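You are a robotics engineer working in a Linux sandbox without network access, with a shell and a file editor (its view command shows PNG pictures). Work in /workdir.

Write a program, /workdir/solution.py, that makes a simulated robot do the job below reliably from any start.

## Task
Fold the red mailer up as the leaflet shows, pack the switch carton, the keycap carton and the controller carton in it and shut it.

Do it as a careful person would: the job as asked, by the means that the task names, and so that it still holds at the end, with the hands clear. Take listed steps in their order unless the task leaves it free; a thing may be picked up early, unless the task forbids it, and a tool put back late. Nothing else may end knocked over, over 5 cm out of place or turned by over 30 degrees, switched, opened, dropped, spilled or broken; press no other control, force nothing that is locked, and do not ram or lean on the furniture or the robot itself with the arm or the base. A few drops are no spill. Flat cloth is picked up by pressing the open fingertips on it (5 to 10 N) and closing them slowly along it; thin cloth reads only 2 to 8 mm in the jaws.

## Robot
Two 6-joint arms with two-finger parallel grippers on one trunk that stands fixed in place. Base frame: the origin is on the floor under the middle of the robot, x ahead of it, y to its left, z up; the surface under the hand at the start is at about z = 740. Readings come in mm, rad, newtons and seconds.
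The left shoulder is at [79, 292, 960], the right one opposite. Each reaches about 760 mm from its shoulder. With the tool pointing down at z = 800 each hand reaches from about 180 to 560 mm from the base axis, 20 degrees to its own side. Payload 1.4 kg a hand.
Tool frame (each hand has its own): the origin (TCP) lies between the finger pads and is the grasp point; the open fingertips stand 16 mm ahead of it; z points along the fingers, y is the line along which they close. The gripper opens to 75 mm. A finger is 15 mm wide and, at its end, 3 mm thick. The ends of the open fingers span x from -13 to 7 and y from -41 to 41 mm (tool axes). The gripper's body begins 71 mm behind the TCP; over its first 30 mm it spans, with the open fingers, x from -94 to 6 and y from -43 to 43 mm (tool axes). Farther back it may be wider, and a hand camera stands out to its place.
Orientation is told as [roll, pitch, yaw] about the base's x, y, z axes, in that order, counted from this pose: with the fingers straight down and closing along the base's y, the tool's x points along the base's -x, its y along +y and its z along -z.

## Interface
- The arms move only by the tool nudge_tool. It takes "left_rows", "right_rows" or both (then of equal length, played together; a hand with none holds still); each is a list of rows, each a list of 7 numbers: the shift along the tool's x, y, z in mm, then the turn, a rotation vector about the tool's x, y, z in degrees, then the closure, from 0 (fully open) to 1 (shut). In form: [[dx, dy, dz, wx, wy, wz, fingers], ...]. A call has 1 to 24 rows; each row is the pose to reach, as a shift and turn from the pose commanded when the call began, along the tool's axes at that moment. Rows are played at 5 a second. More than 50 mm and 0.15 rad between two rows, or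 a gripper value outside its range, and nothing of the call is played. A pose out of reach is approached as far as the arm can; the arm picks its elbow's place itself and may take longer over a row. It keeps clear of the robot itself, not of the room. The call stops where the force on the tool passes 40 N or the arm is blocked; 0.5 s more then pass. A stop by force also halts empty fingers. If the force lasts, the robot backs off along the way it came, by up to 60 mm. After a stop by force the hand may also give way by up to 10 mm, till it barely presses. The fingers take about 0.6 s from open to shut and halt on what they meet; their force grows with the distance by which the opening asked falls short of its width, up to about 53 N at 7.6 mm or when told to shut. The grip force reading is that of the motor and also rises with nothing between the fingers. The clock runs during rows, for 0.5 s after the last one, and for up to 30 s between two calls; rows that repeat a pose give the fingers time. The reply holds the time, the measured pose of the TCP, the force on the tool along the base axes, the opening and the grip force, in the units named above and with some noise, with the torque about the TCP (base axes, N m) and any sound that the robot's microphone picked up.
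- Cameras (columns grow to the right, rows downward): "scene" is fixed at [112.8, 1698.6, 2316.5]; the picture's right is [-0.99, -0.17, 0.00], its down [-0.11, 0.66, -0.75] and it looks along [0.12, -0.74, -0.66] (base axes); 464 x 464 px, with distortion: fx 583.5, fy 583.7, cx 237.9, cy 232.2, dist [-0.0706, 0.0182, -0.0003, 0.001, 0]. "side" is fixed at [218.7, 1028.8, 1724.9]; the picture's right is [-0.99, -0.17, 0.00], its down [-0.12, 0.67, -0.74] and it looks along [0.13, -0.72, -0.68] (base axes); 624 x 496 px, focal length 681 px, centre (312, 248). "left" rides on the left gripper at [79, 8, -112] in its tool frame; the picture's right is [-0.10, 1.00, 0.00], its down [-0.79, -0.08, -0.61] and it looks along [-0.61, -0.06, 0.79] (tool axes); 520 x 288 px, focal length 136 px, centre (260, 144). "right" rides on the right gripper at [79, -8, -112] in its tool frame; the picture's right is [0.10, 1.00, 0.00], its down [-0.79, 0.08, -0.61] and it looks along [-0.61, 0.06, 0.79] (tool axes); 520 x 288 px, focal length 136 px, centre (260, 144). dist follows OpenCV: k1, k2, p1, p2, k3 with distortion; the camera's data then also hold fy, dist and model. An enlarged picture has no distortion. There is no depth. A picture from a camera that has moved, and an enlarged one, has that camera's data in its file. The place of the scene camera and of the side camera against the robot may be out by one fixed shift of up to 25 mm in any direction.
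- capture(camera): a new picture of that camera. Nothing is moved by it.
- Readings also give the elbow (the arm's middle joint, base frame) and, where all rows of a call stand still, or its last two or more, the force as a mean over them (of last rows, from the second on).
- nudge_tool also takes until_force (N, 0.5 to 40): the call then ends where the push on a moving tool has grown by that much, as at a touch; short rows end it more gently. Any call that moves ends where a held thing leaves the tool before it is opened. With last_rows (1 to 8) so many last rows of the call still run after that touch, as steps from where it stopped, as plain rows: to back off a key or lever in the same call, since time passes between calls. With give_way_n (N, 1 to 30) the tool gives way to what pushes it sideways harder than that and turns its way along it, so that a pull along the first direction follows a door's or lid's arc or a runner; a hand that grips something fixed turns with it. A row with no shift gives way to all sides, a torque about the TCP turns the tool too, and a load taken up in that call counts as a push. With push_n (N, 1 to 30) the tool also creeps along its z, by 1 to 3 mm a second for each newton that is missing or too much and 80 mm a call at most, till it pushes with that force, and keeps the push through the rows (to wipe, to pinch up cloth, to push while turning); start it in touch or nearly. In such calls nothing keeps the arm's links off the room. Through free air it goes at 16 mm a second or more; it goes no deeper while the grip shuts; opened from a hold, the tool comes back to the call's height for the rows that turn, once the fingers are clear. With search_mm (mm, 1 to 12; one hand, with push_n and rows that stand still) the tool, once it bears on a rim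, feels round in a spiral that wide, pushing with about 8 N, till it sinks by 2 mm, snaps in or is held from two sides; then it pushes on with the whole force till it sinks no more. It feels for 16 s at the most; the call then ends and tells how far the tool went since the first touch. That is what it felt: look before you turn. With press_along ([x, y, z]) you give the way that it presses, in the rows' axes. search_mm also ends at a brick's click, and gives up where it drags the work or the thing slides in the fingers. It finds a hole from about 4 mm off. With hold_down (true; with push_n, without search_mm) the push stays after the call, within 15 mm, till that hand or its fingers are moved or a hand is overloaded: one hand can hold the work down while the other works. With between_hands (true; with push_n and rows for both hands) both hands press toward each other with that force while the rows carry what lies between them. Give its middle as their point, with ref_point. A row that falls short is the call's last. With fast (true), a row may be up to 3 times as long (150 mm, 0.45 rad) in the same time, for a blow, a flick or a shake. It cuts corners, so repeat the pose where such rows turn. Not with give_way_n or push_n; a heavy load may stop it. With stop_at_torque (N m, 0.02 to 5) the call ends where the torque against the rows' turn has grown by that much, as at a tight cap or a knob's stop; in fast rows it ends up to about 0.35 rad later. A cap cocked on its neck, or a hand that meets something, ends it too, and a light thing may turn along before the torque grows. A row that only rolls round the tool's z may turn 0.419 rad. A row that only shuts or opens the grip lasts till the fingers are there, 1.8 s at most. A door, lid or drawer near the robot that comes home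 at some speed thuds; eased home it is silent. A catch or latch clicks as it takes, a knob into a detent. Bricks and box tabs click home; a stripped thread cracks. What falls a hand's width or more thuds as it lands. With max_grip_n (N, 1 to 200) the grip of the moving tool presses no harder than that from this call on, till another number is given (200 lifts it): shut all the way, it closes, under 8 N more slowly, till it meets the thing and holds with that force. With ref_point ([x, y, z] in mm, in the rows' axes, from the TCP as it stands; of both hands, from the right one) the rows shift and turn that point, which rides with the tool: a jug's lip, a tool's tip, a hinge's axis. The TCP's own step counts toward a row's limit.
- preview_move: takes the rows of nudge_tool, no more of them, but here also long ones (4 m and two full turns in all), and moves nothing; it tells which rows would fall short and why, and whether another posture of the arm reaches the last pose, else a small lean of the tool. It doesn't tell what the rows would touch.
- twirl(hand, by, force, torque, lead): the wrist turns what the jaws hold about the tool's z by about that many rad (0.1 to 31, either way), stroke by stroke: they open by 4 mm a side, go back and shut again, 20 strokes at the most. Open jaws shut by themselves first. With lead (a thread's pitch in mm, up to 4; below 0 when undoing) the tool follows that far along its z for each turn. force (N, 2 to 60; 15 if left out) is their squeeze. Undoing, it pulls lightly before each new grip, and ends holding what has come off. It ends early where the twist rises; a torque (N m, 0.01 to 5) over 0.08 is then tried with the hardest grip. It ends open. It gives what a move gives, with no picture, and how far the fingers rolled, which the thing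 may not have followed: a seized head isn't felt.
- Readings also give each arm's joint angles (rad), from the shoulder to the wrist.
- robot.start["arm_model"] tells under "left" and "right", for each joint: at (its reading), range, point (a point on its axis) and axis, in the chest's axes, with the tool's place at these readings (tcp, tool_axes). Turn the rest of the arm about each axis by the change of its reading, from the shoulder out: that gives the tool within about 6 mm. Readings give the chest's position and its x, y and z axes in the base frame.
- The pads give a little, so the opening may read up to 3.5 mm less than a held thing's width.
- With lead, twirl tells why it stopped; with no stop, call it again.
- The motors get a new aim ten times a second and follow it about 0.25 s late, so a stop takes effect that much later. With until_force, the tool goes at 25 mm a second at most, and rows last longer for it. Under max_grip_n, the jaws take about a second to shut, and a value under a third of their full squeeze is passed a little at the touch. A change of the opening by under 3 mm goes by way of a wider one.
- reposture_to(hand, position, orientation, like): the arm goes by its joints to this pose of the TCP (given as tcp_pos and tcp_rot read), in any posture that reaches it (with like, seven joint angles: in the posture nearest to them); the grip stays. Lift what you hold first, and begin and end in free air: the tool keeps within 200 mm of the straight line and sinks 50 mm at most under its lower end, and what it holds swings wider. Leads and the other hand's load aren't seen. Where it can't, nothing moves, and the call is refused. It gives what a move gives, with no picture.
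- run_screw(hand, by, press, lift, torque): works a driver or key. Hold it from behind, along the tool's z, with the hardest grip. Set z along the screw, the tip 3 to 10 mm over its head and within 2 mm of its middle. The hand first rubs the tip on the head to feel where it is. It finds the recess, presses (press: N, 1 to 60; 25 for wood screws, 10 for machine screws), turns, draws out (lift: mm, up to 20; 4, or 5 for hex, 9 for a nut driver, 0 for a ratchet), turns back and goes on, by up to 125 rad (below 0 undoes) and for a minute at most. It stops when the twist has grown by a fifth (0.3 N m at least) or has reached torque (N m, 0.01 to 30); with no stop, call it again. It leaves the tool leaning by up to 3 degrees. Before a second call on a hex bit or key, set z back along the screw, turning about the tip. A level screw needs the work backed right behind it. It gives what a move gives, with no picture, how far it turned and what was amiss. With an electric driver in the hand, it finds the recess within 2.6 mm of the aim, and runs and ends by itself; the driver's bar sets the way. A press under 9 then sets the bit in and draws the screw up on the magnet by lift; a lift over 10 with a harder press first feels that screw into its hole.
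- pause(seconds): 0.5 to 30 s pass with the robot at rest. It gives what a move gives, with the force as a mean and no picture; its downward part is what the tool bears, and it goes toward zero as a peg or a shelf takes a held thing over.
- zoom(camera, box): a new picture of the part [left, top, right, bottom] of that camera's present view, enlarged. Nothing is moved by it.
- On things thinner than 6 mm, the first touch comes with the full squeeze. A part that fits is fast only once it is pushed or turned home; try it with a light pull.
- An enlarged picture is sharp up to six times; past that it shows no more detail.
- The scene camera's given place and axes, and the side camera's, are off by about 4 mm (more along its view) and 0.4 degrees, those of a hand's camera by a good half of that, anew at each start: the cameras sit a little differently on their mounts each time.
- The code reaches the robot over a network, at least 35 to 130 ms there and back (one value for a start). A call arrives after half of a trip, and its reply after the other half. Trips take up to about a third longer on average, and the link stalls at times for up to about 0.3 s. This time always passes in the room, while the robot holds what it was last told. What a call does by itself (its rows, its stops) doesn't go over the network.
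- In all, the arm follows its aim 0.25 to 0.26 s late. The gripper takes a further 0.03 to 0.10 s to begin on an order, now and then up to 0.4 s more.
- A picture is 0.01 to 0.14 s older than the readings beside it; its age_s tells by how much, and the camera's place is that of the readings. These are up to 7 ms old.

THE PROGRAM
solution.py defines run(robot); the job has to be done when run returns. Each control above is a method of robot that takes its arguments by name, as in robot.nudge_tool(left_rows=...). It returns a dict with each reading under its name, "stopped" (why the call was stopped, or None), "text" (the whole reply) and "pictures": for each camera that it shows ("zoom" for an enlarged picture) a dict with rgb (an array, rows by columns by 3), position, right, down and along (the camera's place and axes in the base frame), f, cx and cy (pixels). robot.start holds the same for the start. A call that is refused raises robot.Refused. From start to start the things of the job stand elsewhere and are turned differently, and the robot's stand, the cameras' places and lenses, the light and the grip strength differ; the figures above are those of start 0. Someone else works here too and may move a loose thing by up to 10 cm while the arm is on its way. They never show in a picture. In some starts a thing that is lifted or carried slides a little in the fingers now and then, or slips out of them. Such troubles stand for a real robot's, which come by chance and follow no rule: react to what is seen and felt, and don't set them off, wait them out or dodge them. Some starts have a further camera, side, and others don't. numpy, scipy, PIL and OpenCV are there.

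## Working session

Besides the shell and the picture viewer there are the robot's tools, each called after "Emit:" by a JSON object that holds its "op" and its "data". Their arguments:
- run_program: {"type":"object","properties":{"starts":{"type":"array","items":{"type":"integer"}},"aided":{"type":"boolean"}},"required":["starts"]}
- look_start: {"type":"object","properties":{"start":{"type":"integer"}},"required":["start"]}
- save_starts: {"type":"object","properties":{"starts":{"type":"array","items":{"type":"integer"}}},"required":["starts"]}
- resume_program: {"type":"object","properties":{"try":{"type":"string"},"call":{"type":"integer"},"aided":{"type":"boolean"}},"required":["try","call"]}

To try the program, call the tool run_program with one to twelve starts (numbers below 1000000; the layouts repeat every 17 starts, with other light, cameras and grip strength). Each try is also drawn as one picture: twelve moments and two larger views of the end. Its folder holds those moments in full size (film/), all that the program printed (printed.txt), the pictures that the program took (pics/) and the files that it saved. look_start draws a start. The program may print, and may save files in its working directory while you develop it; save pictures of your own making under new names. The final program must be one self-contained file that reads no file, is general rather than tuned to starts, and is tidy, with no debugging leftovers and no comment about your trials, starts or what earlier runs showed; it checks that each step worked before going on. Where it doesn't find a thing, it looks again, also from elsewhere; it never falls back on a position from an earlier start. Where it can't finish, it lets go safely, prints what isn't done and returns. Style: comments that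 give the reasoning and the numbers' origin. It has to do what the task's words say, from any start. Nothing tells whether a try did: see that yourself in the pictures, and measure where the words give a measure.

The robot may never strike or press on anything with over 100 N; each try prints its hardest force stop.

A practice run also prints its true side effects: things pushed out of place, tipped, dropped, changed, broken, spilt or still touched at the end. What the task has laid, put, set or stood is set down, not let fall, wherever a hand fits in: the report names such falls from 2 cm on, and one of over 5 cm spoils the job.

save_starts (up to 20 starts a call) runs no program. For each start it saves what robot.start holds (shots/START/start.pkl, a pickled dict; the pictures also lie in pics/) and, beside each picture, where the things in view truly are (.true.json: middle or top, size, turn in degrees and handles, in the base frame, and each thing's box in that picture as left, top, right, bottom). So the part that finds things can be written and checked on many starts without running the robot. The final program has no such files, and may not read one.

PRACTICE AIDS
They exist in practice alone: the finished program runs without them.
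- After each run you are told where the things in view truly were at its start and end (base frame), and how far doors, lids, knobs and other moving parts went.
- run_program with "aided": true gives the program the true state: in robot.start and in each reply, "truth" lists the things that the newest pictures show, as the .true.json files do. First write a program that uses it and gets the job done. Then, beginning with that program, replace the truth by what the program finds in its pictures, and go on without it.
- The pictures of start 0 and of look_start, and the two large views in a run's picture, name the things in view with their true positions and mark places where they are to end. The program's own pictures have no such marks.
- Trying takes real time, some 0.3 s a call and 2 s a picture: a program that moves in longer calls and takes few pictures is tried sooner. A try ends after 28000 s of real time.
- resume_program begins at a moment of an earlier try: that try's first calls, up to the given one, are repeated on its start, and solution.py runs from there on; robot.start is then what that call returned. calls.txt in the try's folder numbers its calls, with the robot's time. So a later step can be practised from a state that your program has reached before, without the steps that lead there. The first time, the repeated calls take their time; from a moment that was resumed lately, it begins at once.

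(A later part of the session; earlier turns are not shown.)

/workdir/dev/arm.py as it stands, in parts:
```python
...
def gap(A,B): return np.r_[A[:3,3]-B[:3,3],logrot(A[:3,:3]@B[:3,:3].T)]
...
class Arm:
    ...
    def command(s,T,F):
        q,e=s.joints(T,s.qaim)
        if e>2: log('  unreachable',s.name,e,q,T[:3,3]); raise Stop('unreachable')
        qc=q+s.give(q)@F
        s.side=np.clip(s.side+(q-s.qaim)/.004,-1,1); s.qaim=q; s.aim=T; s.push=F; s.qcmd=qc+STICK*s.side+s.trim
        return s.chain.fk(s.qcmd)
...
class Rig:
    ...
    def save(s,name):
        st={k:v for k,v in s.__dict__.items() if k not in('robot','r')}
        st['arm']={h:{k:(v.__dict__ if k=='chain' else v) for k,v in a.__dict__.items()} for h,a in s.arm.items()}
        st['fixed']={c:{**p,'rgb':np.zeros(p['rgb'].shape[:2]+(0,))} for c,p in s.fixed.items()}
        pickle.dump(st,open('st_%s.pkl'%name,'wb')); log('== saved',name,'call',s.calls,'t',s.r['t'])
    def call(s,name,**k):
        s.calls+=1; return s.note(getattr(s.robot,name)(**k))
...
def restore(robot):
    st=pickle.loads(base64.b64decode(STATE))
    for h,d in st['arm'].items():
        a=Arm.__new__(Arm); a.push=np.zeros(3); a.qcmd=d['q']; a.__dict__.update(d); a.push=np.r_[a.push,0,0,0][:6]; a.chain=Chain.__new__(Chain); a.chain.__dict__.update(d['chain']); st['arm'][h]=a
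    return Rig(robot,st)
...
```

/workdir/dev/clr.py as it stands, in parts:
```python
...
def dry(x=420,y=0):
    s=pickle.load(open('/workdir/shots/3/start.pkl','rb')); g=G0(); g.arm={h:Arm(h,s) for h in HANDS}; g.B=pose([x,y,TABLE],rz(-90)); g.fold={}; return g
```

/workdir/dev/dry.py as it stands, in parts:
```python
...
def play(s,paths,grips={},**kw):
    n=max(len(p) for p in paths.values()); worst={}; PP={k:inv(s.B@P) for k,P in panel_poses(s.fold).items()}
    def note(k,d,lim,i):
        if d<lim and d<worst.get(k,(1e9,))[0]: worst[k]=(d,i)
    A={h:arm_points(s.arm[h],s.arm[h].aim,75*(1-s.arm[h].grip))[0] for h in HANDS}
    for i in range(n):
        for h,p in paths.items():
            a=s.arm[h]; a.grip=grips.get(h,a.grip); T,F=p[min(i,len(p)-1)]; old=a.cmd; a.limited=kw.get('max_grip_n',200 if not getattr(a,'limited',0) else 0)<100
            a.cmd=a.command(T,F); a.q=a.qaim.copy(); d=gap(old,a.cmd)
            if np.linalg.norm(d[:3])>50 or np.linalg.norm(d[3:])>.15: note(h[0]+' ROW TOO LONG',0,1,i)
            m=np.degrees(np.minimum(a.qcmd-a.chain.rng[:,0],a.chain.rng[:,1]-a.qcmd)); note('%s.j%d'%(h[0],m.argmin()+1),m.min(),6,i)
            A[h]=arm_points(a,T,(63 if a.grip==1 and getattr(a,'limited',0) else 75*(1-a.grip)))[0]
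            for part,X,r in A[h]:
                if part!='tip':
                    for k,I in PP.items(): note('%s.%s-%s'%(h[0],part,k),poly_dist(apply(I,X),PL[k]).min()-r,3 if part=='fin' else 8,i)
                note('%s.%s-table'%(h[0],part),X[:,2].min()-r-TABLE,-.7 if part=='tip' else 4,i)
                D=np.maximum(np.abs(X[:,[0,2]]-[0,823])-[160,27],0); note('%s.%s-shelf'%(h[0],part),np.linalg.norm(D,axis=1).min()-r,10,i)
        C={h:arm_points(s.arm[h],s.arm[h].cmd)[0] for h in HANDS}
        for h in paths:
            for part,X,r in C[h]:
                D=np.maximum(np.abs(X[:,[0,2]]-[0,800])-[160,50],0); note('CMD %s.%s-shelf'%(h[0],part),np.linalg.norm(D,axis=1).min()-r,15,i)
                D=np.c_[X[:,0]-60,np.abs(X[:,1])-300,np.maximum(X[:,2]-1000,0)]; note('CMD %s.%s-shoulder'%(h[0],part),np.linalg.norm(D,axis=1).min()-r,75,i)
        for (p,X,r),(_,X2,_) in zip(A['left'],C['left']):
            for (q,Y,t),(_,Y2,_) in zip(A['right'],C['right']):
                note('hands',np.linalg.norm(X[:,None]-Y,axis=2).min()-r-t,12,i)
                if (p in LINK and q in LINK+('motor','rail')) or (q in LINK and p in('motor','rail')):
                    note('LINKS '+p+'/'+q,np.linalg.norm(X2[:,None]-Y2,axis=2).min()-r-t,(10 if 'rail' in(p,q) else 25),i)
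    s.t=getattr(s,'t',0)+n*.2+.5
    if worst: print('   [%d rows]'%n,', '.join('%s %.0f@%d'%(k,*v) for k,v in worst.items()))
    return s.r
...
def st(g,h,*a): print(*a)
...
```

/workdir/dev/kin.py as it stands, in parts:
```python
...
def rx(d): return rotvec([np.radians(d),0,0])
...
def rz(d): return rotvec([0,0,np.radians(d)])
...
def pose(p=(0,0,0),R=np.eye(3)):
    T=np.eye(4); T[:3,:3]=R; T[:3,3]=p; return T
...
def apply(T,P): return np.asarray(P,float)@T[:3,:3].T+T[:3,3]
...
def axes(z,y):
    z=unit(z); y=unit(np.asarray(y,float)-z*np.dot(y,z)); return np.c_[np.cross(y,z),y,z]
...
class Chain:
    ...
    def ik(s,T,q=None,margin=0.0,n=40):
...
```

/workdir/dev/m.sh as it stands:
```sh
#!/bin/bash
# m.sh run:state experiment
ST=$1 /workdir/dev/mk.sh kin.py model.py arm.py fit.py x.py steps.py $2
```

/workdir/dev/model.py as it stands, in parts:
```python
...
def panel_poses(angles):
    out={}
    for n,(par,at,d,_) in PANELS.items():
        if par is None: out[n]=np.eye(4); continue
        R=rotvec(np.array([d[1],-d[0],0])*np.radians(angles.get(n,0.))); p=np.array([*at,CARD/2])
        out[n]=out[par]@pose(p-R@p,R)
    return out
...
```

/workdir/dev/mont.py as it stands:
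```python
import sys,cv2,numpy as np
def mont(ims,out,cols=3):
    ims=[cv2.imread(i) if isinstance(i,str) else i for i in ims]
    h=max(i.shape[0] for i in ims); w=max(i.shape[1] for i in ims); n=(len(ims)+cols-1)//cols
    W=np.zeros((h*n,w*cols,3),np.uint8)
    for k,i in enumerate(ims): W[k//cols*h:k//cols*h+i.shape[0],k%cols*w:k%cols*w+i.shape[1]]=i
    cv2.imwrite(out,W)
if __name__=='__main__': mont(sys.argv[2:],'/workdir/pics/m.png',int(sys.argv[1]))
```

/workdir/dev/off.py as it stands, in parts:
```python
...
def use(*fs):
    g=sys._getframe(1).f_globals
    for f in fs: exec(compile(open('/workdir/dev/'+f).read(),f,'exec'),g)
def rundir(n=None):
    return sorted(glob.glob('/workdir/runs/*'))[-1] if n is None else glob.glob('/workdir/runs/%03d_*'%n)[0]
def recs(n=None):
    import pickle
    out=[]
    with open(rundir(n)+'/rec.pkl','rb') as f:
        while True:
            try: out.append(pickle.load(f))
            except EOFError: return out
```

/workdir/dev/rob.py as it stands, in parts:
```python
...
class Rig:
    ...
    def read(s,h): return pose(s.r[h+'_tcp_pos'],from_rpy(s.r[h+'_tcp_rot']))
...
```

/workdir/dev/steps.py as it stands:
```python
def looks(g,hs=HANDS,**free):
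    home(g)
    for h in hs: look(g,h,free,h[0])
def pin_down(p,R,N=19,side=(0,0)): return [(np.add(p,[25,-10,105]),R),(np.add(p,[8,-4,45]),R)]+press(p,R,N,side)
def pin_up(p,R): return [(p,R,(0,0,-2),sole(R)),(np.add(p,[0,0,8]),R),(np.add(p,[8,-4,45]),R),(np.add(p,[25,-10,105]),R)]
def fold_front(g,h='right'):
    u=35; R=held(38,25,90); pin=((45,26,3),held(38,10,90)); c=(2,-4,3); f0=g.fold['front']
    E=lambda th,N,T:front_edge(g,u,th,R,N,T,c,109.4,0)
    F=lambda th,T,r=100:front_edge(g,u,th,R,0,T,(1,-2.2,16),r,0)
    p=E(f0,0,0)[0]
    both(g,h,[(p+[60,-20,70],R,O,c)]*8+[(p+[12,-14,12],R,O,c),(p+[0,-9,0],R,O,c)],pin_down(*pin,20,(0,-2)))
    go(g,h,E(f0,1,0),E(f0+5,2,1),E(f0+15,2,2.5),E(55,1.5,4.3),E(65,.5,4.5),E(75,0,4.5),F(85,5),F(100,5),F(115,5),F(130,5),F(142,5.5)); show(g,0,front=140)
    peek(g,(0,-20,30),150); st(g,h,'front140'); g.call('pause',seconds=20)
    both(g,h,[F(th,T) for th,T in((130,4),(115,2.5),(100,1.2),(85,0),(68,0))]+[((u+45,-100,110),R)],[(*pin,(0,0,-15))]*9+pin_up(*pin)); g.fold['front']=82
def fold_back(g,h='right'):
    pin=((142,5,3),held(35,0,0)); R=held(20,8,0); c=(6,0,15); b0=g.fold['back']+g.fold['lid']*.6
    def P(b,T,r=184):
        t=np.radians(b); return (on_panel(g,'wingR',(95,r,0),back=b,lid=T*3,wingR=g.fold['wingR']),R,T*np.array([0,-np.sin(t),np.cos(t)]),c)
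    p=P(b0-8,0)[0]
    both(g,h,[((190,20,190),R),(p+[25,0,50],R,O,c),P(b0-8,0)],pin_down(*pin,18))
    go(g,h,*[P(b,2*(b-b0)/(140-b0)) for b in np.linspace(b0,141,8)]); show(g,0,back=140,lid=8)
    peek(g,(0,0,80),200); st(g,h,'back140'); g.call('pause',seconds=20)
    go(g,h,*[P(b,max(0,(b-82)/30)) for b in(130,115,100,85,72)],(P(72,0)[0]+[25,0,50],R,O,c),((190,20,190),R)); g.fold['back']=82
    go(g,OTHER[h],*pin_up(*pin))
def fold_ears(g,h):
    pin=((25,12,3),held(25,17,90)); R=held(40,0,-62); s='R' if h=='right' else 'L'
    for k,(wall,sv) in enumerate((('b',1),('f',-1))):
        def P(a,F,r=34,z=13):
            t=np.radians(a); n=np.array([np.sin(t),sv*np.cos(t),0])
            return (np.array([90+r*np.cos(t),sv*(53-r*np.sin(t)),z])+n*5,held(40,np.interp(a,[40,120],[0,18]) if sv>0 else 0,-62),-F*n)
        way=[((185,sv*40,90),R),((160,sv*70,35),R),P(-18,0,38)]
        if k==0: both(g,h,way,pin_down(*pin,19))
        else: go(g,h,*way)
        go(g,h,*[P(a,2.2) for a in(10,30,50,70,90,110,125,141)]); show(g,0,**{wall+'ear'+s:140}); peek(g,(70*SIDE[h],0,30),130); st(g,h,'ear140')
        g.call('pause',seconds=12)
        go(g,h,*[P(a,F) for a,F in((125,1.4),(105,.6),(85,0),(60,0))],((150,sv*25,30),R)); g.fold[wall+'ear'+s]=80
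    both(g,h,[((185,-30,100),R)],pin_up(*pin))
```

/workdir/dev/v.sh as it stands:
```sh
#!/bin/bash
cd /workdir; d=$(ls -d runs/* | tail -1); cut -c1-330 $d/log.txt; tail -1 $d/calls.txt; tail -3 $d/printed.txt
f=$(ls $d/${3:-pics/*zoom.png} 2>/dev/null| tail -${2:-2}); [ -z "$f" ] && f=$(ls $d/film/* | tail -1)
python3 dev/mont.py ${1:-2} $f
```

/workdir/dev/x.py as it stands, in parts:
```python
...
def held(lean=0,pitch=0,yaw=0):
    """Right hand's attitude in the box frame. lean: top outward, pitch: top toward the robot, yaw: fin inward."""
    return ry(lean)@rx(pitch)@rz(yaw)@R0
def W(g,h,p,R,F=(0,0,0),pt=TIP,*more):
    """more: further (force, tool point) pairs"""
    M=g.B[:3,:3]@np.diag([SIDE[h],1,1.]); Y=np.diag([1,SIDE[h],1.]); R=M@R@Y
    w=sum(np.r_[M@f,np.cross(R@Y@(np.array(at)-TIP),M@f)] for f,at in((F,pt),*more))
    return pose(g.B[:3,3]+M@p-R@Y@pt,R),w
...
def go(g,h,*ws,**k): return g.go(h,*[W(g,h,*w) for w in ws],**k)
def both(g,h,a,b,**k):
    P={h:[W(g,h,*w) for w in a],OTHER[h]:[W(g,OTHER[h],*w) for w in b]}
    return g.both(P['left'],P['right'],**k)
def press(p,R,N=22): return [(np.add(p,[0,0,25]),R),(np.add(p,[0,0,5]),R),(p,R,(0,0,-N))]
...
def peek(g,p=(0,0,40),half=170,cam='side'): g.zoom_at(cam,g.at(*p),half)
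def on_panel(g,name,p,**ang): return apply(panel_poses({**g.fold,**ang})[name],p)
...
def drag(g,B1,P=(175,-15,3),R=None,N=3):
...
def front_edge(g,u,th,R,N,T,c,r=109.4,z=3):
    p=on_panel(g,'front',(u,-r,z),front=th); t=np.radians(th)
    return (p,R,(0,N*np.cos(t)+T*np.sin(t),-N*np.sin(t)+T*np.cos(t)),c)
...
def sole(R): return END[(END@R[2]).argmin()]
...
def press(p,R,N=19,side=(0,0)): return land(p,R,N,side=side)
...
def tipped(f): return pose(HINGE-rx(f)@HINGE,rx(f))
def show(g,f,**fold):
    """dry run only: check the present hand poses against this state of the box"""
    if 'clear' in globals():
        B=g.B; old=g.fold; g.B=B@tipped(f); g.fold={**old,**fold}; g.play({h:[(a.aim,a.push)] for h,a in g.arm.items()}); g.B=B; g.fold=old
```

```bash
cd /workdir/dev && ./v.sh 3 8
```

```text
look l [426.9, -0.7] -91.42 {'front': 25, 'back': 69, 'lid': 3, 'wingR': 9} 204 0.61 0.06 T: bearL=0 bearR=0 wingR=8 | 425 1 742 y-91 t0
look r [427.4, 0.5] -91.35 {'front': 25, 'back': 68, 'lid': 3, 'wingR': 9} 206 0.61 0.06 T: bearL=0 bearR=0 wingR=8 | 425 1 742 y-91 t0
front140 [43.3, -41.3, 13.3] F [-0.6, 5.9, -4.2] back=72 front=93 bearL=0 | 431 -1 741 y-87 t0
look l [429.0, -2.3] -86.04 {'front': 75, 'back': 64, 'lid': 3} 154 0.36 0.86 T: front=53 bearL=0 | 436 -3 741 y-84 t0
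look r [437.4, -4.4] -84.38 {'front': 76, 'back': 63, 'lid': 3} 239 0.58 0.19 T: front=53 bearL=0 | 436 -3 741 y-84 t0
== saved front call 110 t 237.4
  unreachable right 13.08 [0.2, 1.1, 0.5, 1.4, 1.3, 0.2] [550.9, -136.9, 924.5]
EXC Stop('unreachable') [460, 453, 431, 369, 217, 194, 156]
110 237.9 s capture
```

View /workdir/pics/m.png

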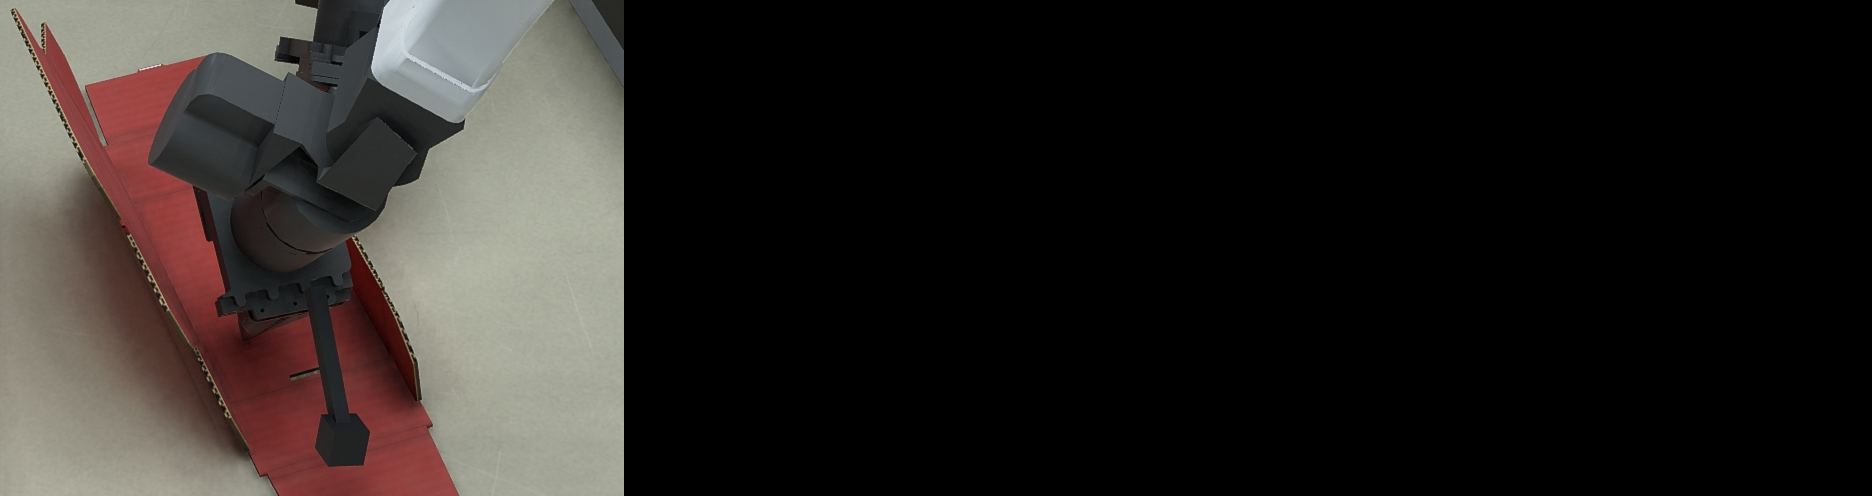

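```bash
cd /workdir/dev && python3 - <<'E'
s=open('steps.py').read()
a=s.index('def fold_front'); b=s.index('def fold_ears')
s=s[:a]+'''def fold_front(g,h='right'):
    u=24; R=held(44,30,90); pin=((30,24,3),held(26,14,90)); c=(2,-4,3); f0=g.fold['front']
    E=lambda th,N,T:front_edge(g,u,th,R,N,T,c,109.4,0)
    def F(th,T,lag=0):
        p,_,f,pt=front_edge(g,u,th,R,0,T,(1,-2.2,16),101,0); return (p,R,rx(lag)@f,pt)
    p=E(f0,0,0)[0]
    both(g,h,[(p+[60,-20,70],R,O,c)]*10+[(p+[12,-14,12],R,O,c),(p+[0,-9,0],R,O,c)],pin_down(*pin,26))
    both(g,h,[E(f0,1,0),E(f0+5,2,1),E(f0+15,2,3),E(55,1.5,5.5),E(65,.5,6.3),F(75,7),F(88,7.3),F(100,7.5,5),F(113,7.5,10),F(127,7.5,10),F(141,8,5)],[(*pin,(0,-n,-26),sole(pin[1])) for n in(0,0,.5,1,1.5,2,2.5,3,3.5,4)]); show(g,0,front=140)
    peek(g,(0,-20,30),150); st(g,h,'front140'); g.call('pause',seconds=20)
    both(g,h,[F(th,T) for th,T in((130,4),(115,2.5),(100,1.2),(85,0),(68,0))]+[((u+45,-100,110),R)],[(*pin,(0,0,-20),sole(pin[1]))]*9+pin_up(*pin)); g.fold['front']=82
def wing_pinch(g,h,e=40):
    z=np.array([-np.cos(np.radians(e)),-np.sin(np.radians(e)),0]); R=axes(z,[0,0,1])
    if R[1,0]>0: R=axes(z,[0,0,-1])
    w=g.fold.get('wing'+h[0].upper(),0); l0=g.fold['lid']
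    def K(f,b,out=0,N=0,T=0,lid=None):
        P=tipped(f)@panel_poses(dict(back=b,lid=l0 if lid is None else lid,wingR=w))['wingR']
        return (apply(P,[110,170,1.5]-out*z),P[:3,:3]@R,N*P[:3,1]+T*P[:3,2],O)
    return K
def fold_back(g,h='right'):
    pin=((142,5,3),held(35,0,0)); b0=g.fold['back']; K=wing_pinch(g,h)
    go(g,h,((230,0,160),held(25,5,60)),K(0,b0,70),grip=.4)
    both(g,h,[K(0,b0,50),K(0,b0,20),K(0,b0),K(0,b0)],pin_down(*pin,18))
    go(g,h,K(0,b0),K(0,b0),grip=1,max_grip_n=25); st(g,h,'pinch',g.r[h+'_gripper_width'],g.r[h+'_grip_force'])
    go(g,h,*[K(0,b,0,0,3*(b-b0)/(140-b0),lid=6*(b-b0)/(140-b0)) for b in np.linspace(b0,142,9)]); show(g,0,back=140,lid=6)
    peek(g,(0,0,80),200); st(g,h,'back140'); g.call('pause',seconds=20)
    go(g,h,*[K(0,b,0,0,(b-82)/25) for b in(130,115,100,90,83,83)]); g.fold['back']=82
    go(g,h,K(0,83),K(0,83),grip=.4,max_grip_n=200); both(g,h,[K(0,83,40),K(0,83,70),((230,0,160),held(25,5,60))],pin_up(*pin)); g.arm[h].grip=1
'''+s[b:]
open('steps.py','w').write(s)
E
cat > e22.py <<'E'
def run(robot):
    g=restore(robot)
    drag(g,pose([425,0,TABLE],rz(-90))); looks(g,front=5,back=5,lid=3,wingR=5)
    fold_back(g); looks(g,front=8,back=8,lid=5,wingR=8); g.save('back')
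    fold_front(g); looks(g,front=8,back=5,lid=3); g.save('walls')
    for h in('right','left'):
        fold_ears(g,h); s=h[0].upper(); looks(g,front=8,back=8,lid=3,**{'fear'+s:10,'bear'+s:10}); peek(g,(0,0,30),150)
    g.save('ears')
E
python3 dry.py 40:tilted e22.py | head -14; ./m.sh 40:tilted e22.py
```

```text
pinch 63 0
  unreachable right 45.25654821162524 [ 0.44631499  0.73893076  2.83380191 -1.52728468  1.13859103 -1.11086206] [ 382.75091444 -109.64276189  812.88826699]Traceback (most recent call last):
  File "/workdir/dev/dry.py", line 51, in <module>
    run(R_)
    ~~~^^^^
  File "e22.py", line 4, in run
    use('kin.py','model.py','arm.py','fit.py','x.py','steps.py','clr.py',*sys.argv[2:])
        ^^^^^^^^^^^^
  File "steps.py", line 29, in fold_back
    note('%s.%s-table'%(h[0],part),X[:,2].min()-r-TABLE,-.7 if part=='tip' else 4,i)
    ~~~~^^^^^^^^^^^^^^^^^^^^^^^^^^^^^^^^^^^^^^^^^^^^^^^^^^^^^^^^^^^^^^^^^^^^^^^^^^^^
  File "x.py", line 14, in go
    def play(s,paths,grips={},**kw):
                                ^^^^
  File "arm.py", line 97, in go
  File "/workdir/dev/dry.py", line 22, in play
    a.cmd=a.command(T,F); a.q=a.qaim.copy(); d=gap(old,a.cmd)
          ~~~~~~~~~^^^^^
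  File "arm.py", line 38, in command
    note('hands',np.linalg.norm(X[:,None]-Y,axis=2).min()-r-t,12,i)
                                             ^^^^^^^^^^^^^^^^^^^^^^
Stop: unreachable
```

```bash
cd /workdir/dev && cat > c1.py <<'E'
from off import *
use('kin.py','model.py','arm.py','fit.py','x.py','steps.py','clr.py')
for xc in(425,440):
  for wing in(0,8):
    for e in(0,15,25,40,55):
      out=[]; g=dry(xc,0); g.fold=dict(lid=0,wingR=wing); K=wing_pinch(g,'right',e); q=None
      for f,b in((0,60),(0,70),(0,82),(55,55),(0,110),(0,130),(0,147)):
        T=W(g,'right',*K(f,b))[0]; c=g.arm['right'].chain
        q,err=c.ik(T,n=100); m=np.degrees(np.minimum(q-c.rng[:,0],c.rng[:,1]-q))
        out.append('%s j%d:%2.0f c%3.0f'%('X' if err>1 else ' ',m.argmin()+1,m.min(),apply(T,[88,0,-122])[2]-759))
      print(xc,wing,e,'|'.join(out))
E
python3 c1.py
```

```text
425 0 0   j5: 1 c  9|  j5: 1 c 11|  j5: 1 c 13|  j5: 2 c 96|  j4: 1 c 11|X j4: 0 c  6|X j4: 0 c -1
425 0 15 X j4: 0 c 39|  j5:12 c 44|  j5:13 c 47|  j5:17 c128|  j5:16 c 44|  j5:19 c 32|X j4: 0 c 18
425 0 25 X j4: 0 c 61|  j4:17 c 67|  j5:23 c 72|  j5:29 c152|  j5:28 c 67|  j3:26 c 52|X j4: 0 c 32
425 0 40 X j4: 0 c 95|  j4: 0 c104|  j4:33 c111|  j5:47 c189|  j5:45 c104|  j3:24 c 82|X j4: 0 c 53
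425 0 55 X j4: 9 c128|X j3: 0 c140|  j4:24 c149|  j6:54 c225|  j6:51 c140|  j3:26 c111|  j4: 9 c 74
425 8 0   j5: 9 c 19|  j5: 9 c 18|  j5:10 c 16|X j4: 0 c 88|X j4: 0 c  4|X j4: 0 c -8|X j4: 0 c-18
425 8 15   j5:15 c 51|  j5:16 c 52|  j5:18 c 50|  j5:22 c120|  j5:21 c 36|X j4: 0 c 17|X j4: 0 c -2
425 8 25   j4:20 c 73|  j5:25 c 76|  j5:26 c 75|  j5:33 c143|  j5:32 c 59|  j4:14 c 36|X j4: 0 c 11
425 8 40 X j4: 9 c107|  j4:22 c113|  j5:40 c114|  j3:42 c180|  j3:43 c 96|  j3:20 c 66|X j4: 0 c 32
425 8 55 X j4: 8 c140|X j4: 0 c148|  j4:33 c152|  j3:51 c217|  j3:50 c132|  j3:23 c 96|X j4: 0 c 54
440 0 0   j5: 1 c  9|  j5: 1 c 11|  j5: 1 c 13|  j5: 2 c 96|  j5: 2 c 11|X j4: 0 c  6|X j4: 0 c -1
440 0 15 X j4: 5 c 39|  j5:12 c 44|  j5:13 c 47|  j5:17 c128|  j5:16 c 44|  j5:19 c 32|X j4: 0 c 18
440 0 25 X j4: 0 c 61|  j4:10 c 67|  j5:23 c 72|  j5:28 c152|  j5:27 c 67|  j3:29 c 52|X j4: 0 c 32
440 0 40 X j4:11 c 95|X j4: 0 c104|  j4:30 c111|  j5:46 c189|  j5:45 c104|  j3:27 c 82|  j4: 3 c 53
440 0 55 X j4: 9 c128|X j4: 9 c140|  j4:20 c149|  j6:53 c225|  j6:50 c140|  j3:30 c111|  j4:12 c 74
440 8 0   j5: 9 c 19|  j5: 9 c 18|  j5: 9 c 16|X j4: 0 c 88|X j4: 0 c  4|X j4: 0 c -8|X j4: 0 c-18
440 8 15   j5:15 c 51|  j5:16 c 52|  j5:18 c 50|  j5:22 c120|  j5:21 c 36|  j4: 3 c 17|X j4: 0 c -2
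440 8 25   j4:10 c 73|  j5:25 c 76|  j5:26 c 75|  j5:32 c143|  j5:31 c 59|  j4:17 c 36|X j4: 0 c 11
440 8 40 X j4:11 c107|  j4:16 c113|  j5:40 c114|  j3:46 c180|  j3:47 c 96|  j3:23 c 66|X j4: 0 c 32
440 8 55 X j4: 9 c140|X j4: 9 c148|  j4:30 c152|  j3:54 c217|  j3:53 c132|  j3:26 c 96|  j4: 1 c 54
```

```bash
cd /workdir/dev && python3 - <<'E'
s=open('steps.py').read()
a=s.index('def fold_back'); b=s.index('def fold_ears')
s=s[:a]+'''def fold_back(g,h='right'):
    pin=((142,5,3),held(35,0,0)); b0=g.fold['back']; c=(1,0,16)
    def P(b,T,out=0):
        t=np.radians(b); R=rx(np.interp(b,[75,110,140],[-8,10,20]))@held(48,0,90)
        p=on_panel(g,'lid',(92,172,-2.5),back=b,lid=g.fold['lid']+T*2.5)
        return (p-R[:,2]*out,R,T*np.array([0,-np.sin(t),np.cos(t)]),c)
    both(g,h,[((230,20,150),held(35,5,60)),P(b0-8,0,75),P(b0-8,0)],pin_down(*pin,18))
    go(g,h,*[P(b,2.6*(b-b0)/(140-b0)) for b in np.linspace(b0,142,8)]); show(g,0,back=140,lid=6)
    peek(g,(0,0,80),200); st(g,h,'back140'); g.call('pause',seconds=20)
    go(g,h,*[P(b,max(0,(b-82)/25)) for b in(130,115,100,85,72)],P(72,0,75),((230,0,150),held(25,5,50))); g.fold['back']=82
    go(g,OTHER[h],*pin_up(*pin))
'''+s[b:]
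open('steps.py','w').write(s)
E
python3 dry.py 40:tilted e22.py | head -14; ./m.sh 40:tilted e22.py
```

```text
  unreachable right 13.818261009005155 [ 0.10360646  1.12964919  0.46726442  1.55283954  0.74053017 -1.43379091] [ 537.61961848 -158.95704851  911.1191136 ]Traceback (most recent call last):
  File "/workdir/dev/dry.py", line 51, in <module>
    run(R_)
    ~~~^^^^
  File "e22.py", line 4, in run
    use('kin.py','model.py','arm.py','fit.py','x.py','steps.py','clr.py',*sys.argv[2:])
        ^^^^^^^^^^^^
  File "steps.py", line 30, in fold_back
    D=np.maximum(np.abs(X[:,[0,2]]-[0,823])-[160,27],0); note('%s.%s-shelf'%(h[0],part),np.linalg.norm(D,axis=1).min()-r,10,i)
    ^^^^^^^^^^^^^^^^^^^^^^^^^^^^^^^^^^^^^^^^^^^^^^^^^^^^^^^^^^^^^^^^^^^^^
  File "x.py", line 17, in both
    if d<lim and d<worst.get(k,(1e9,))[0]: worst[k]=(d,i)
       ^^^^^^^^^^^^^^^^^^^^^^^^^^^^^^^^
  File "arm.py", line 99, in both
  File "/workdir/dev/dry.py", line 22, in play
    a.cmd=a.command(T,F); a.q=a.qaim.copy(); d=gap(old,a.cmd)
          ~~~~~~~~~^^^^^
  File "arm.py", line 38, in command
    note('hands',np.linalg.norm(X[:,None]-Y,axis=2).min()-r-t,12,i)
                                             ^^^^^^^^^^^^^^^^^^^^^^
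Stop: unreachable
```

```bash
cd /workdir/dev && python3 - <<'E'
s=open('steps.py').read()
s=s.replace("R=rx(np.interp(b,[75,110,140],[-8,10,20]))@held(48,0,90)","R=rx(np.interp(b,[75,110,140],[-5,12,22]))@held(62,0,90)").replace("return (p-R[:,2]*out,R,T*np.array([0,-np.sin(t),np.cos(t)]),c)","return (p+[out,0,0],R,T*np.array([0,-np.sin(t),np.cos(t)]),c)")
s=s.replace("((230,20,150),held(35,5,60)),P(b0-8,0,75),P(b0-8,0)]","((230,20,130),held(45,5,60)),P(b0-6,0,65),P(b0-6,0)]").replace("P(72,0,75)","P(72,0,65)")
open('steps.py','w').write(s)
E
python3 dry.py 40:tilted e22.py | head -14; ./m.sh 40:tilted e22.py
```

```text
   [8 rows] r.fin-wingR -1@0
   [1 rows] r.fin-wingR -1@0
back140
   [19 rows] r.fin-wingR -1@7
save back t+ 22.8
   [25 rows] l.m5-tuck -2@18
   [12 rows] l.m5-tuck -2@0, r.fin-front 0@0, hands 3@10
   [1 rows] l.m5-tuck -2@0, hands 4@0
front140
   [19 rows] l.m5-tuck -2@0, hands 5@1
save walls t+ 39.1
   [9 rows] r.fin-bearR -1@1
ear140
   [9 rows] r.fin-fearR -1@0, r.fin-innerR 2@5
```

```bash
cd /workdir/dev && sed -i 's/u=24; R=held(44,30,90); pin=((30,24,3),held(26,14,90))/u=25; R=held(45,33,90); pin=((34,23,3),held(29,18,90))/' steps.py; python3 dry.py 40:tilted e22.py | sed -n 5,11p; ./m.sh 40:tilted e22.py
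```

```text
save back t+ 22.8
   [12 rows] r.fin-front 0@0, hands 6@11
   [1 rows] l.fin-front -0@0, hands 6@0
front140
   [19 rows] hands 6@0
save walls t+ 39.1
   [9 rows] r.fin-bearR -1@1
```

Emit:
{"op": "resume_program", "data": {"try": "040_start3", "call": 96, "aided": true}}

```text
start 3: the program ran to its end; ended at 244 s after 16 calls; force stops 0; side effects: spares box is still touched; picture: runs/042_start3/film.png
truly, at the start (base frame, mm): red mailer middle [313.0, 25.0, 741.0], turned -89.0 degrees; switch carton middle [493.0, 246.0, 749.0], turned -125.0 degrees; red mailer inside top [317.0, 25.0, 743.0], turned -89.0 degrees; keycap carton middle [352.0, -318.0, 748.0], turned -103.0 degrees; controller carton middle [471.0, -212.0, 748.0], turned -173.0 degrees; red mailer right inner wall middle [317.0, -161.0, 741.0], turned to -0.0 degrees (shut 90.0, open 0.0); red mailer right wall top middle [316.0, -130.0, 741.0], turned to -0.0 degrees (shut 90.0, open 0.0); red mailer right outer wall middle [316.0, -97.0, 741.0], turned to -0.0 degrees (shut 90.0, open 0.0); red mailer right back ear middle [394.0, -85.0, 741.0], turned to 0.0 degrees (shut 90.0, open 0.0); red mailer right front ear middle [236.0, -89.0, 741.0], turned to -0.0 degrees (shut 90.0, open 0.0); red mailer left front ear middle [231.0, 135.0, 741.0], turned to -0.0 degrees (shut 90.0, open 0.0); red mailer front wall middle [232.0, 23.0, 741.0], turned to 0.0 degrees (shut 90.0, open 0.0); red mailer right lid wing middle [475.0, -74.0, 741.0], turned to 0.0 degrees (shut 90.0, open 0.0); red mailer left outer wall middle [309.0, 147.0, 741.0], turned to -0.0 degrees (shut 90.0, open 0.0); red mailer left wall top middle [309.0, 180.0, 741.0],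 turned to -0.0 degrees (shut 90.0, open 0.0); red mailer left inner wall middle [308.0, 211.0, 741.0], turned to -0.0 degrees (shut 90.0, open 0.0)
truly, at the end (base frame, mm): red mailer middle [425.0, 0.0, 741.0], turned -91.0 degrees; switch carton middle [425.0, 371.0, 749.0], turned 180.0 degrees; red mailer inside top [429.0, 0.0, 743.0], turned -91.0 degrees; keycap carton middle [367.0, -370.0, 748.0], turned -180.0 degrees; controller carton middle [479.0, -371.0, 748.0], turned -180.0 degrees; red mailer back wall middle [481.0, -1.0, 770.0], turned to 82.2 degrees (shut 90.0, open 0.0); red mailer front wall middle [348.0, 2.0, 754.0], turned to 25.8 degrees (shut 90.0, open 0.0); red mailer left back ear middle [484.0, 112.0, 769.0], turned to -1.1 degrees (shut 90.0, open 0.0); red mailer left outer wall middle [428.0, 123.0, 742.0], turned to 0.1 degrees (shut 90.0, open 0.0); red mailer right front ear middle [346.0, -110.0, 754.0], turned to 0.0 degrees (shut 90.0, open 0.0); red mailer lid middle [490.0, -1.0, 849.0], turned to 1.3 degrees (shut 90.0, open 0.0); red mailer left wall top middle [429.0, 155.0, 742.0], turned to 0.9 degrees (shut 90.0, open 0.0); red mailer left lid wing middle [493.0, 102.0, 849.0], turned to 0.0 degrees (shut 90.0, open 0.0); red mailer left front ear middle [352.0, 115.0, 754.0], turned to 0.1 degrees (shut 90.0, open 0.0); red mailer left inner wall middle [430.0, 187.0, 742.0], turned to 0.1 degrees (shut 90.0, open 0.0); red mailer right back ear middle [478.0, -113.0, 769.0], turned to -1.1 degrees (shut 90.0, open 0.0)
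truly, parts that move: red mailer right inner wall turns from 90 (shut) to 0 (open) degrees: -0 at the start, -0 to 0.2 on the way, 0.1 at the end; red mailer right wall top turns from 90 (shut) to 0 (open) degrees: -0 at the start, -0.1 to -0 on the way, -0.1 at the end; red mailer right outer wall turns from 90 (shut) to 0 (open) degrees: -0 at the start, -0 to -0 on the way, 0 at the end; red mailer right back ear turns from 90 (shut) to 0 (open) degrees: 0 at the start, -9.2 to 0 on the way, -1.1 at the end; red mailer right front ear turns from 90 (shut) to 0 (open) degrees: -0 at the start, -0 to -0 on the way, 0 at the end; red mailer left front ear turns from 90 (shut) to 0 (open) degrees: -0 at the start, -0 to 0.1 on the way, 0.1 at the end; red mailer front wall turns from 90 (shut) to 0 (open) degrees: 0 at the start, 0 to 25.8 on the way, 25.8 at the end; red mailer right lid wing turns from 90 (shut) to 0 (open) degrees: 0 at the start, 0 to 18.2 on the way, 8.5 at the end
```

```bash
cd /workdir/dev && ./v.sh 3 8
```

```text
look l [427.2, -0.2] -91.27 {'front': 25, 'back': 69, 'lid': 3, 'wingR': 9} 205 0.62 0.07 T: bearL=0 bearR=0 wingR=8 | 424 1 741 y-91 t0
look r [426.8, 1.0] -91.08 {'front': 25, 'back': 68, 'lid': 3, 'wingR': 9} 203 0.61 0.05 T: bearL=0 bearR=0 wingR=8 | 424 1 741 y-91 t0
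back140 [93.9, -46.4, 70.7] F [-1.7, -1.0, -3.3] bearL=-4 topL=0 bearR=-3 wingR=18 | 424 1 741 y-91 t0
look l [426.7, -0.1] -91.33 {'front': 25, 'back': 82, 'lid': 3, 'wingR': 9} 249 0.75 0.09 T: topL=0 bearR=-1 wingR=8 | 424 1 742 y-91 t0
look r [426.9, 1.5] -91.22 {'front': 25, 'back': 80, 'lid': 5, 'wingR': 9} 218 0.65 0.09 T: topL=0 bearR=-1 wingR=8 | 424 1 742 y-91 t0
== saved back call 111 t 237.1
  !! stopped in row 24 (left hand): the arm was blocked (hand on something outside); the commanded pose is now the measured one ['stopped in row 24 (left hand): the arm was blocked (hand on something outside); the commanded pose is now the measured one']
EXC Stop('stopped in row 24 (left hand): the arm was blocked (hand on something outside); the commanded pose is now the measured one') [470, 463, 423, 369, 217, 201]
112 243.8 s nudge_tool
```

View /workdir/pics/m.png

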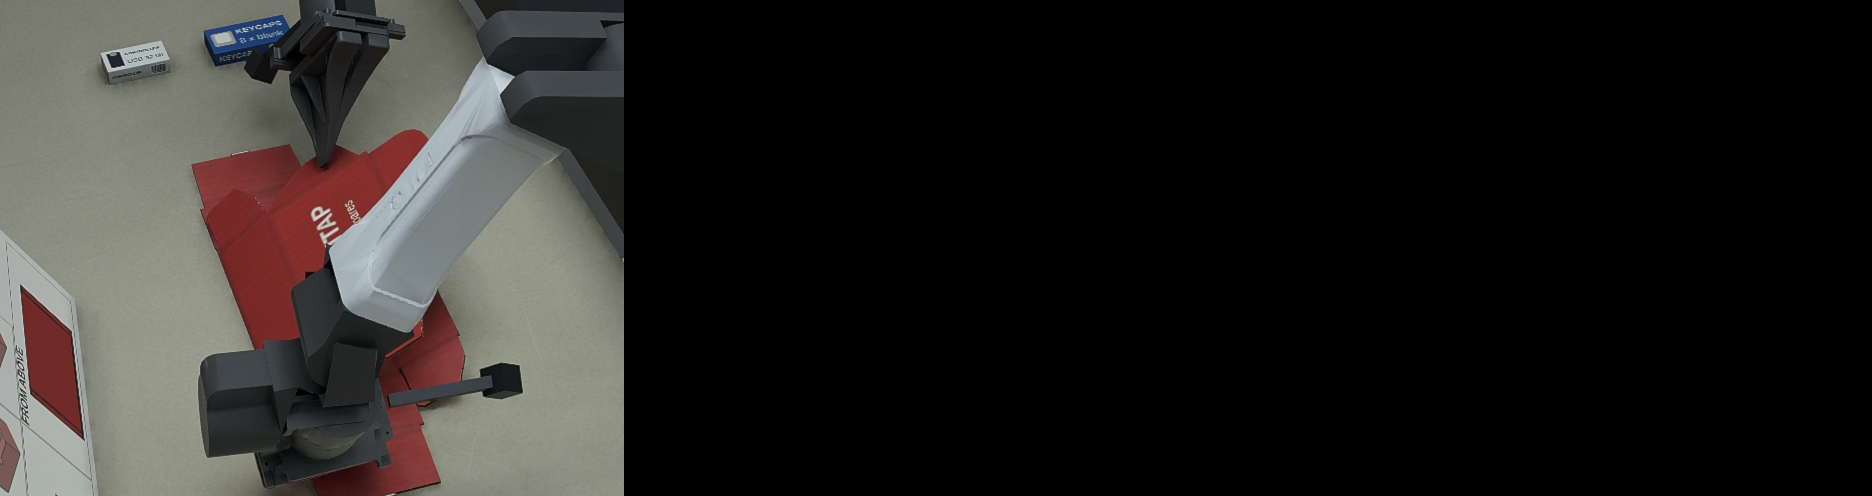

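```bash
cd /workdir/dev && cat > c2.py <<'E'
from off import *
import base64
use('kin.py','model.py','arm.py','fit.py','x.py','clr.py')
STATE=base64.b64encode(open(rundir(42)+'/st_back.pkl','rb').read())
class R_: start={}
g=restore(R_)
def t(tag,h,*w):
    a=g.arm[h]; T,F=W(g,h,*w); A=a.command(T,F*0); q=a.qcmd.copy(); C=a.command(T,F); d=gap(C,A); print(tag,'pos',d[:3].round(),np.linalg.norm(d[:3]).round(),'rot',np.degrees(np.linalg.norm(d[3:])).round(1),'dq',np.degrees(a.qcmd-q).round(1))
for N in(22,24,26): t('now%d'%N,'left',*press((34,23,3),held(29,18,90),N)[-1])
t('ok20','left',*press((45,26,3),held(38,10,90),20,(0,-2))[-1])
t('ok18','left',*press((142,5,3),held(35,0,0),18)[-1])
t('ok15','left',*press((40,-72,3),held(35,22,90),15)[-1])
t('pry','right',(60,-43,3),held(0,0,90),(0,0,-26))
r=recs(42)[-1]; print(r['r']['left_force'],r['r']['left_tcp_pos'],r['aim']['left'][:3,3])
E
python3 c2.py; grep -l "was blocked" ../runs/*/log.txt
```

```text
now22 pos [-98.  67. -76.] 141.0 rot 24.8 dq [ 0.   7.1  4.4 12.9  0.1  1.6]
now24 pos [-108.   73.  -80.] 153.0 rot 27.1 dq [-0.   7.8  4.8 14.1  0.1  1.8]
now26 pos [-117.   79.  -84.] 165.0 rot 29.4 dq [ 0.   8.4  5.2 15.3  0.1  1.9]
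ok20 pos [-98.  59. -71.] 135.0 rot 24.6 dq [ 0.4  6.7  4.4 12.7  3.7  1.2]
ok18 pos [-18.  31. -53.] 64.0 rot 11.0 dq [-0.   4.8  2.1 -3.1 10.5 -2.3]
ok15 pos [-62.  53. -50.] 96.0 rot 18.1 dq [ 0.   4.   2.6 11.2 -0.3  1.3]
pry pos [-33.  -9. -61.] 70.0 rot 7.5 dq [-0.   7.1  3.4 -5.1 -5.2 -0. ]
[0.8, 0.3, 0.4] [448.4, 36.5, 759.1] [447.84921416  37.55096198 759.81246125]
../runs/042_start3/log.txt
```

```bash
cd /workdir/dev && python3 - <<'E'
s=open('dry.py').read()
s=s.replace("            m=np.degrees(np.minimum(a.qcmd","            note(h[0]+'.STRAIN',-np.degrees(np.abs(a.qcmd-a.q).max()),-11.5,i)\n            m=np.degrees(np.minimum(a.qcmd")
open('dry.py','w').write(s)
s=open('steps.py').read()
s=s.replace("pin=((34,23,3),held(29,18,90))","pin=((34,23,3),held(24,7,90))")
open('steps.py','w').write(s)
E
cat > e22.py <<'E'
def run(robot):
    g=restore(robot)
    drag(g,pose([425,0,TABLE],rz(-90))); looks(g,front=5,back=5,lid=3,wingR=5); g.save('B')
    fold_front(g); looks(g,front=8,back=5,lid=3); g.save('front')
    fold_back(g); looks(g,front=8,back=8,lid=5,wingR=8); g.save('walls')
    for h in('right','left'):
        fold_ears(g,h); s=h[0].upper(); looks(g,front=8,back=8,lid=3,**{'fear'+s:10,'bear'+s:10}); peek(g,(0,0,30),150)
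    g.save('ears')
E
python3 dry.py 40:tilted e22.py | head -24; ./m.sh 40:tilted e22.py
```

```text
save B t+ 7.800000000000001
   [12 rows] r.fin-front 0@0, l.STRAIN -13@10, hands 2@11
   [1 rows] l.STRAIN -13@0, hands 2@0
front140
   [19 rows] hands 4@0
save front t+ 24.1
   [8 rows] r.fin-wingR -1@0
   [1 rows] r.fin-wingR -1@0
back140
   [19 rows] r.fin-wingR -1@7
save walls t+ 39.1
   [9 rows] r.fin-bearR -1@1
ear140
   [9 rows] r.fin-fearR -1@0, r.fin-innerR 2@5
   [1 rows] r.fin-innerR 2@0
ear140
   [6 rows] r.fin-innerR 2@0
   [9 rows] l.fin-bearL -1@1
ear140
   [9 rows] l.fin-fearL -1@0, l.fin-innerL 2@5
   [1 rows] l.fin-innerL 2@0
ear140
   [6 rows] l.fin-innerL 2@0
save ears t+ 83.10000000000001
```

```bash
cd /workdir/dev && python3 - <<'E'
s=open('steps.py').read()
s=s.replace("pin=((34,23,3),held(24,7,90))","pin=((24,22,3),held(21,6,90))").replace("return (p,R,rx(lag)@f,pt)","return (p,held(45,np.interp(th,[75,120],[33,47]),90),rx(lag)@f,pt)")
s=s.replace("pin_down(*pin,26)","pin_down(*pin,24)").replace("(0,-n,-26)","(0,-.75*n,-24)")
open('steps.py','w').write(s)
E
python3 dry.py 40:tilted e22.py | head -6; ./m.sh 40:tilted e22.py
```

```text
save B t+ 7.800000000000001
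   [25 rows] l.m5-tuck 7@18
   [12 rows] l.m5-tuck 7@0, r.fin-front 0@0
   [1 rows] l.m5-tuck 7@0
front140
   [19 rows] l.m5-tuck 7@0
```

Emit:
{"op": "resume_program", "data": {"try": "040_start3", "call": 96, "aided": true}}

```text
start 3: the program ran to its end; ended at 374 s after 54 calls; force stops 0; side effects: none; picture: runs/043_start3/film.png
truly, at the start (base frame, mm): red mailer middle [313.0, 25.0, 741.0], turned -89.0 degrees; switch carton middle [493.0, 246.0, 749.0], turned -125.0 degrees; red mailer inside top [317.0, 25.0, 743.0], turned -89.0 degrees; keycap carton middle [352.0, -318.0, 748.0], turned -103.0 degrees; controller carton middle [471.0, -212.0, 748.0], turned -173.0 degrees; red mailer right inner wall middle [317.0, -161.0, 741.0], turned to -0.0 degrees (shut 90.0, open 0.0); red mailer right wall top middle [316.0, -130.0, 741.0], turned to -0.0 degrees (shut 90.0, open 0.0); red mailer right outer wall middle [316.0, -97.0, 741.0], turned to -0.0 degrees (shut 90.0, open 0.0); red mailer right back ear middle [394.0, -85.0, 741.0], turned to 0.0 degrees (shut 90.0, open 0.0); red mailer right front ear middle [236.0, -89.0, 741.0], turned to -0.0 degrees (shut 90.0, open 0.0); red mailer left front ear middle [231.0, 135.0, 741.0], turned to -0.0 degrees (shut 90.0, open 0.0); red mailer front wall middle [232.0, 23.0, 741.0], turned to 0.0 degrees (shut 90.0, open 0.0); red mailer right lid wing middle [475.0, -74.0, 741.0], turned to 0.0 degrees (shut 90.0, open 0.0); red mailer left outer wall middle [309.0, 147.0, 741.0], turned to -0.0 degrees (shut 90.0, open 0.0); red mailer left wall top middle [309.0, 180.0, 741.0], turned to -0.0 degrees (shut 90.0, open 0.0); red mailer left inner wall middle [308.0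, 211.0, 741.0], turned to -0.0 degrees (shut 90.0, open 0.0)
truly, at the end (base frame, mm): red mailer middle [426.0, 1.0, 741.0], turned -90.0 degrees; switch carton middle [425.0, 371.0, 749.0], turned 180.0 degrees; red mailer inside top [430.0, 1.0, 743.0], turned -90.0 degrees; keycap carton middle [367.0, -370.0, 748.0], turned -180.0 degrees; controller carton middle [479.0, -371.0, 748.0], turned -180.0 degrees; red mailer left front ear middle [353.0, 114.0, 757.0], turned to -1.4 degrees (shut 90.0, open 0.0); red mailer right front ear middle [351.0, -111.0, 757.0], turned to -1.3 degrees (shut 90.0, open 0.0); red mailer right inner wall middle [425.0, -185.0, 742.0], turned to 0.1 degrees (shut 90.0, open 0.0); red mailer right wall top middle [425.0, -154.0, 742.0], turned to -0.1 degrees (shut 90.0, open 0.0); red mailer left inner wall middle [428.0, 187.0, 742.0], turned to 0.1 degrees (shut 90.0, open 0.0); red mailer left wall top middle [428.0, 156.0, 742.0], turned to -0.1 degrees (shut 90.0, open 0.0); red mailer right outer wall middle [425.0, -121.0, 742.0], turned to 0.0 degrees (shut 90.0, open 0.0); red mailer left outer wall middle [427.0, 124.0, 742.0], turned to 0.0 degrees (shut 90.0, open 0.0); red mailer right back ear middle [465.0, -91.0, 775.0], turned to 84.6 degrees (shut 90.0, open 0.0); red mailer left back ear middle [466.0, 93.0, 775.0], turned to 85.3 degrees (shut 90.0, open 0.0); red mailer right lid wing middle [509.0, -103.0, 845.0], turned to 7.1 degrees (shut 90.0, open 0.0)
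truly, parts that move: red mailer right inner wall turns from 90 (shut) to 0 (open) degrees: -0 at the start, -0 to 0.2 on the way, 0.1 at the end; red mailer right wall top turns from 90 (shut) to 0 (open) degrees: -0 at the start, -0.1 to -0 on the way, -0.1 at the end; red mailer right outer wall turns from 90 (shut) to 0 (open) degrees: -0 at the start, -0 to 0.1 on the way, 0 at the end; red mailer right back ear turns from 90 (shut) to 0 (open) degrees: 0 at the start, -0.9 to 142.1 on the way, 84.6 at the end; red mailer right front ear turns from 90 (shut) to 0 (open) degrees: -0 at the start, -4 to -0 on the way, -1.3 at the end; red mailer left front ear turns from 90 (shut) to 0 (open) degrees: -0 at the start, -3.7 to 0.1 on the way, -1.4 at the end; red mailer front wall turns from 90 (shut) to 0 (open) degrees: 0 at the start, 0 to 41.2 on the way, 35 at the end; red mailer right lid wing turns from 90 (shut) to 0 (open) degrees: 0 at the start, 0 to 8.3 on the way, 7.1 at the end
```

```bash
cd /workdir/dev && ./v.sh 3 8
```

```text
look l [426.7, -0.6] -91.27 {'front': 25, 'back': 69, 'lid': 3, 'wingR': 13} 212 0.64 0.06 T: bearL=0 bearR=0 wingR=8 | 424 1 742 y-91 t0
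look r [426.6, 0.8] -91.06 {'front': 25, 'back': 68, 'lid': 3, 'wingR': 13} 205 0.61 0.07 T: bearL=0 bearR=0 wingR=8 | 424 1 742 y-91 t0
== saved B call 102 t 199.8
front140 [45.3, -14.8, 15.8] F [0.2, -0.3, 0.2] back=71 front=41 bearL=0 lid=0 bearR=0 | 424 1 741 y-91 t0
look l [403.7, 1.9] -91.44 {'front': 77, 'back': 71, 'lid': 3} 166 0.4 0.27 T: bearL=0 bearR=0 wingR=8 | 424 1 741 y-91 t0
look r [399.9, 0.4] -90.66 {'front': 73, 'back': 70, 'lid': 3} 162 0.38 0.23 T: bearL=0 bearR=0 wingR=8 | 424 1 741 y-91 t0
== saved front call 111 t 238.8
back140 [97.0, -67.0, 55.0] F [-0.9, 0.5, -0.8] front=40 bearL=0 topL=1 | 426 1 742 y-90 t0
look l [403.4, 0.2] -91.02 {'front': 68, 'back': 73, 'lid': 1, 'wingR': 13} 174 0.4 0.22 T: bearL=0 topL=1 bearR=0 wingR=7 | 426 1 742 y-90 t0
look r [428.4, -0.1] -90.64 {'front': 40, 'back': 66, 'lid': 1, 'wingR': 13} 189 0.58 0.1 T: bearL=0 topL=1 bearR=0 wingR=7 | 426 1 742 y-90 t0
== saved walls call 120 t 275.7
ear140 [64.9, 35.1, 17.3] F [-0.3, 0.4, 0.6] back=69 front=40 bearL=0 bearR=141 wingR=7 | 426 1 741 y-90 t0
ear140 [62.9, -38.7, 13.5] F [-0.0, -0.2, 0.0] back=69 front=36 bearL=0 bearR=84 fearR=-1 | 426 1 741 y-90 t0
look l [429.8, 1.1] -90.47 {'front': 36, 'back': 68, 'lid': 1, 'fearR': 77, 'bearR': 83} 176 0.55 0.06 T: bearL=0 topL=1 bearR=84 fearR=-1 wingR=7 | 426 1 741 y-90 t0
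look r [429.3, -0.1] -90.59 {'front': 36, 'back': 66, 'lid': 1, 'fearR': 76, 'bearR': 83} 175 0.48 0.07 T: bearL=0 topL=1 bearR=84 fearR=-1 wingR=7 | 426 1 741 y-90 t0
ear140 [66.0, 34.0, 15.6] F [-0.5, 0.6, 0.5] back=71 front=36 bearL=142 topL=1 bearR=84 fearR=-1 | 426 1 741 y-90 t0
ear140 [63.0, -36.7, 14.0] F [-0.1, -0.6, 0.0] back=71 front=35 bearL=85 fearL=-1 bearR=84 fearR=-1 | 426 1 741 y-91 t0
look l [428.8, -0.3] -90.81 {'front': 34, 'back': 70, 'lid': 1, 'fearL': 80, 'bearL': 80} 165 0.46 0.06 T: bearL=85 fearL=-1 bearR=84 fearR=-1 wingR=7 | 426 1 741 y-90 t0
look r [429.6, 0.0] -90.55 {'front': 35, 'back': 71, 'lid': 1, 'fearL': 78, 'bearL': 87} 159 0.45 0.05 T: bearL=85 fearL=-1 bearR=84 fearR=-1 wingR=7 | 426 1 741 y-90 t0
== saved ears call 150 t 373.0
150 373.7 s zoom
```

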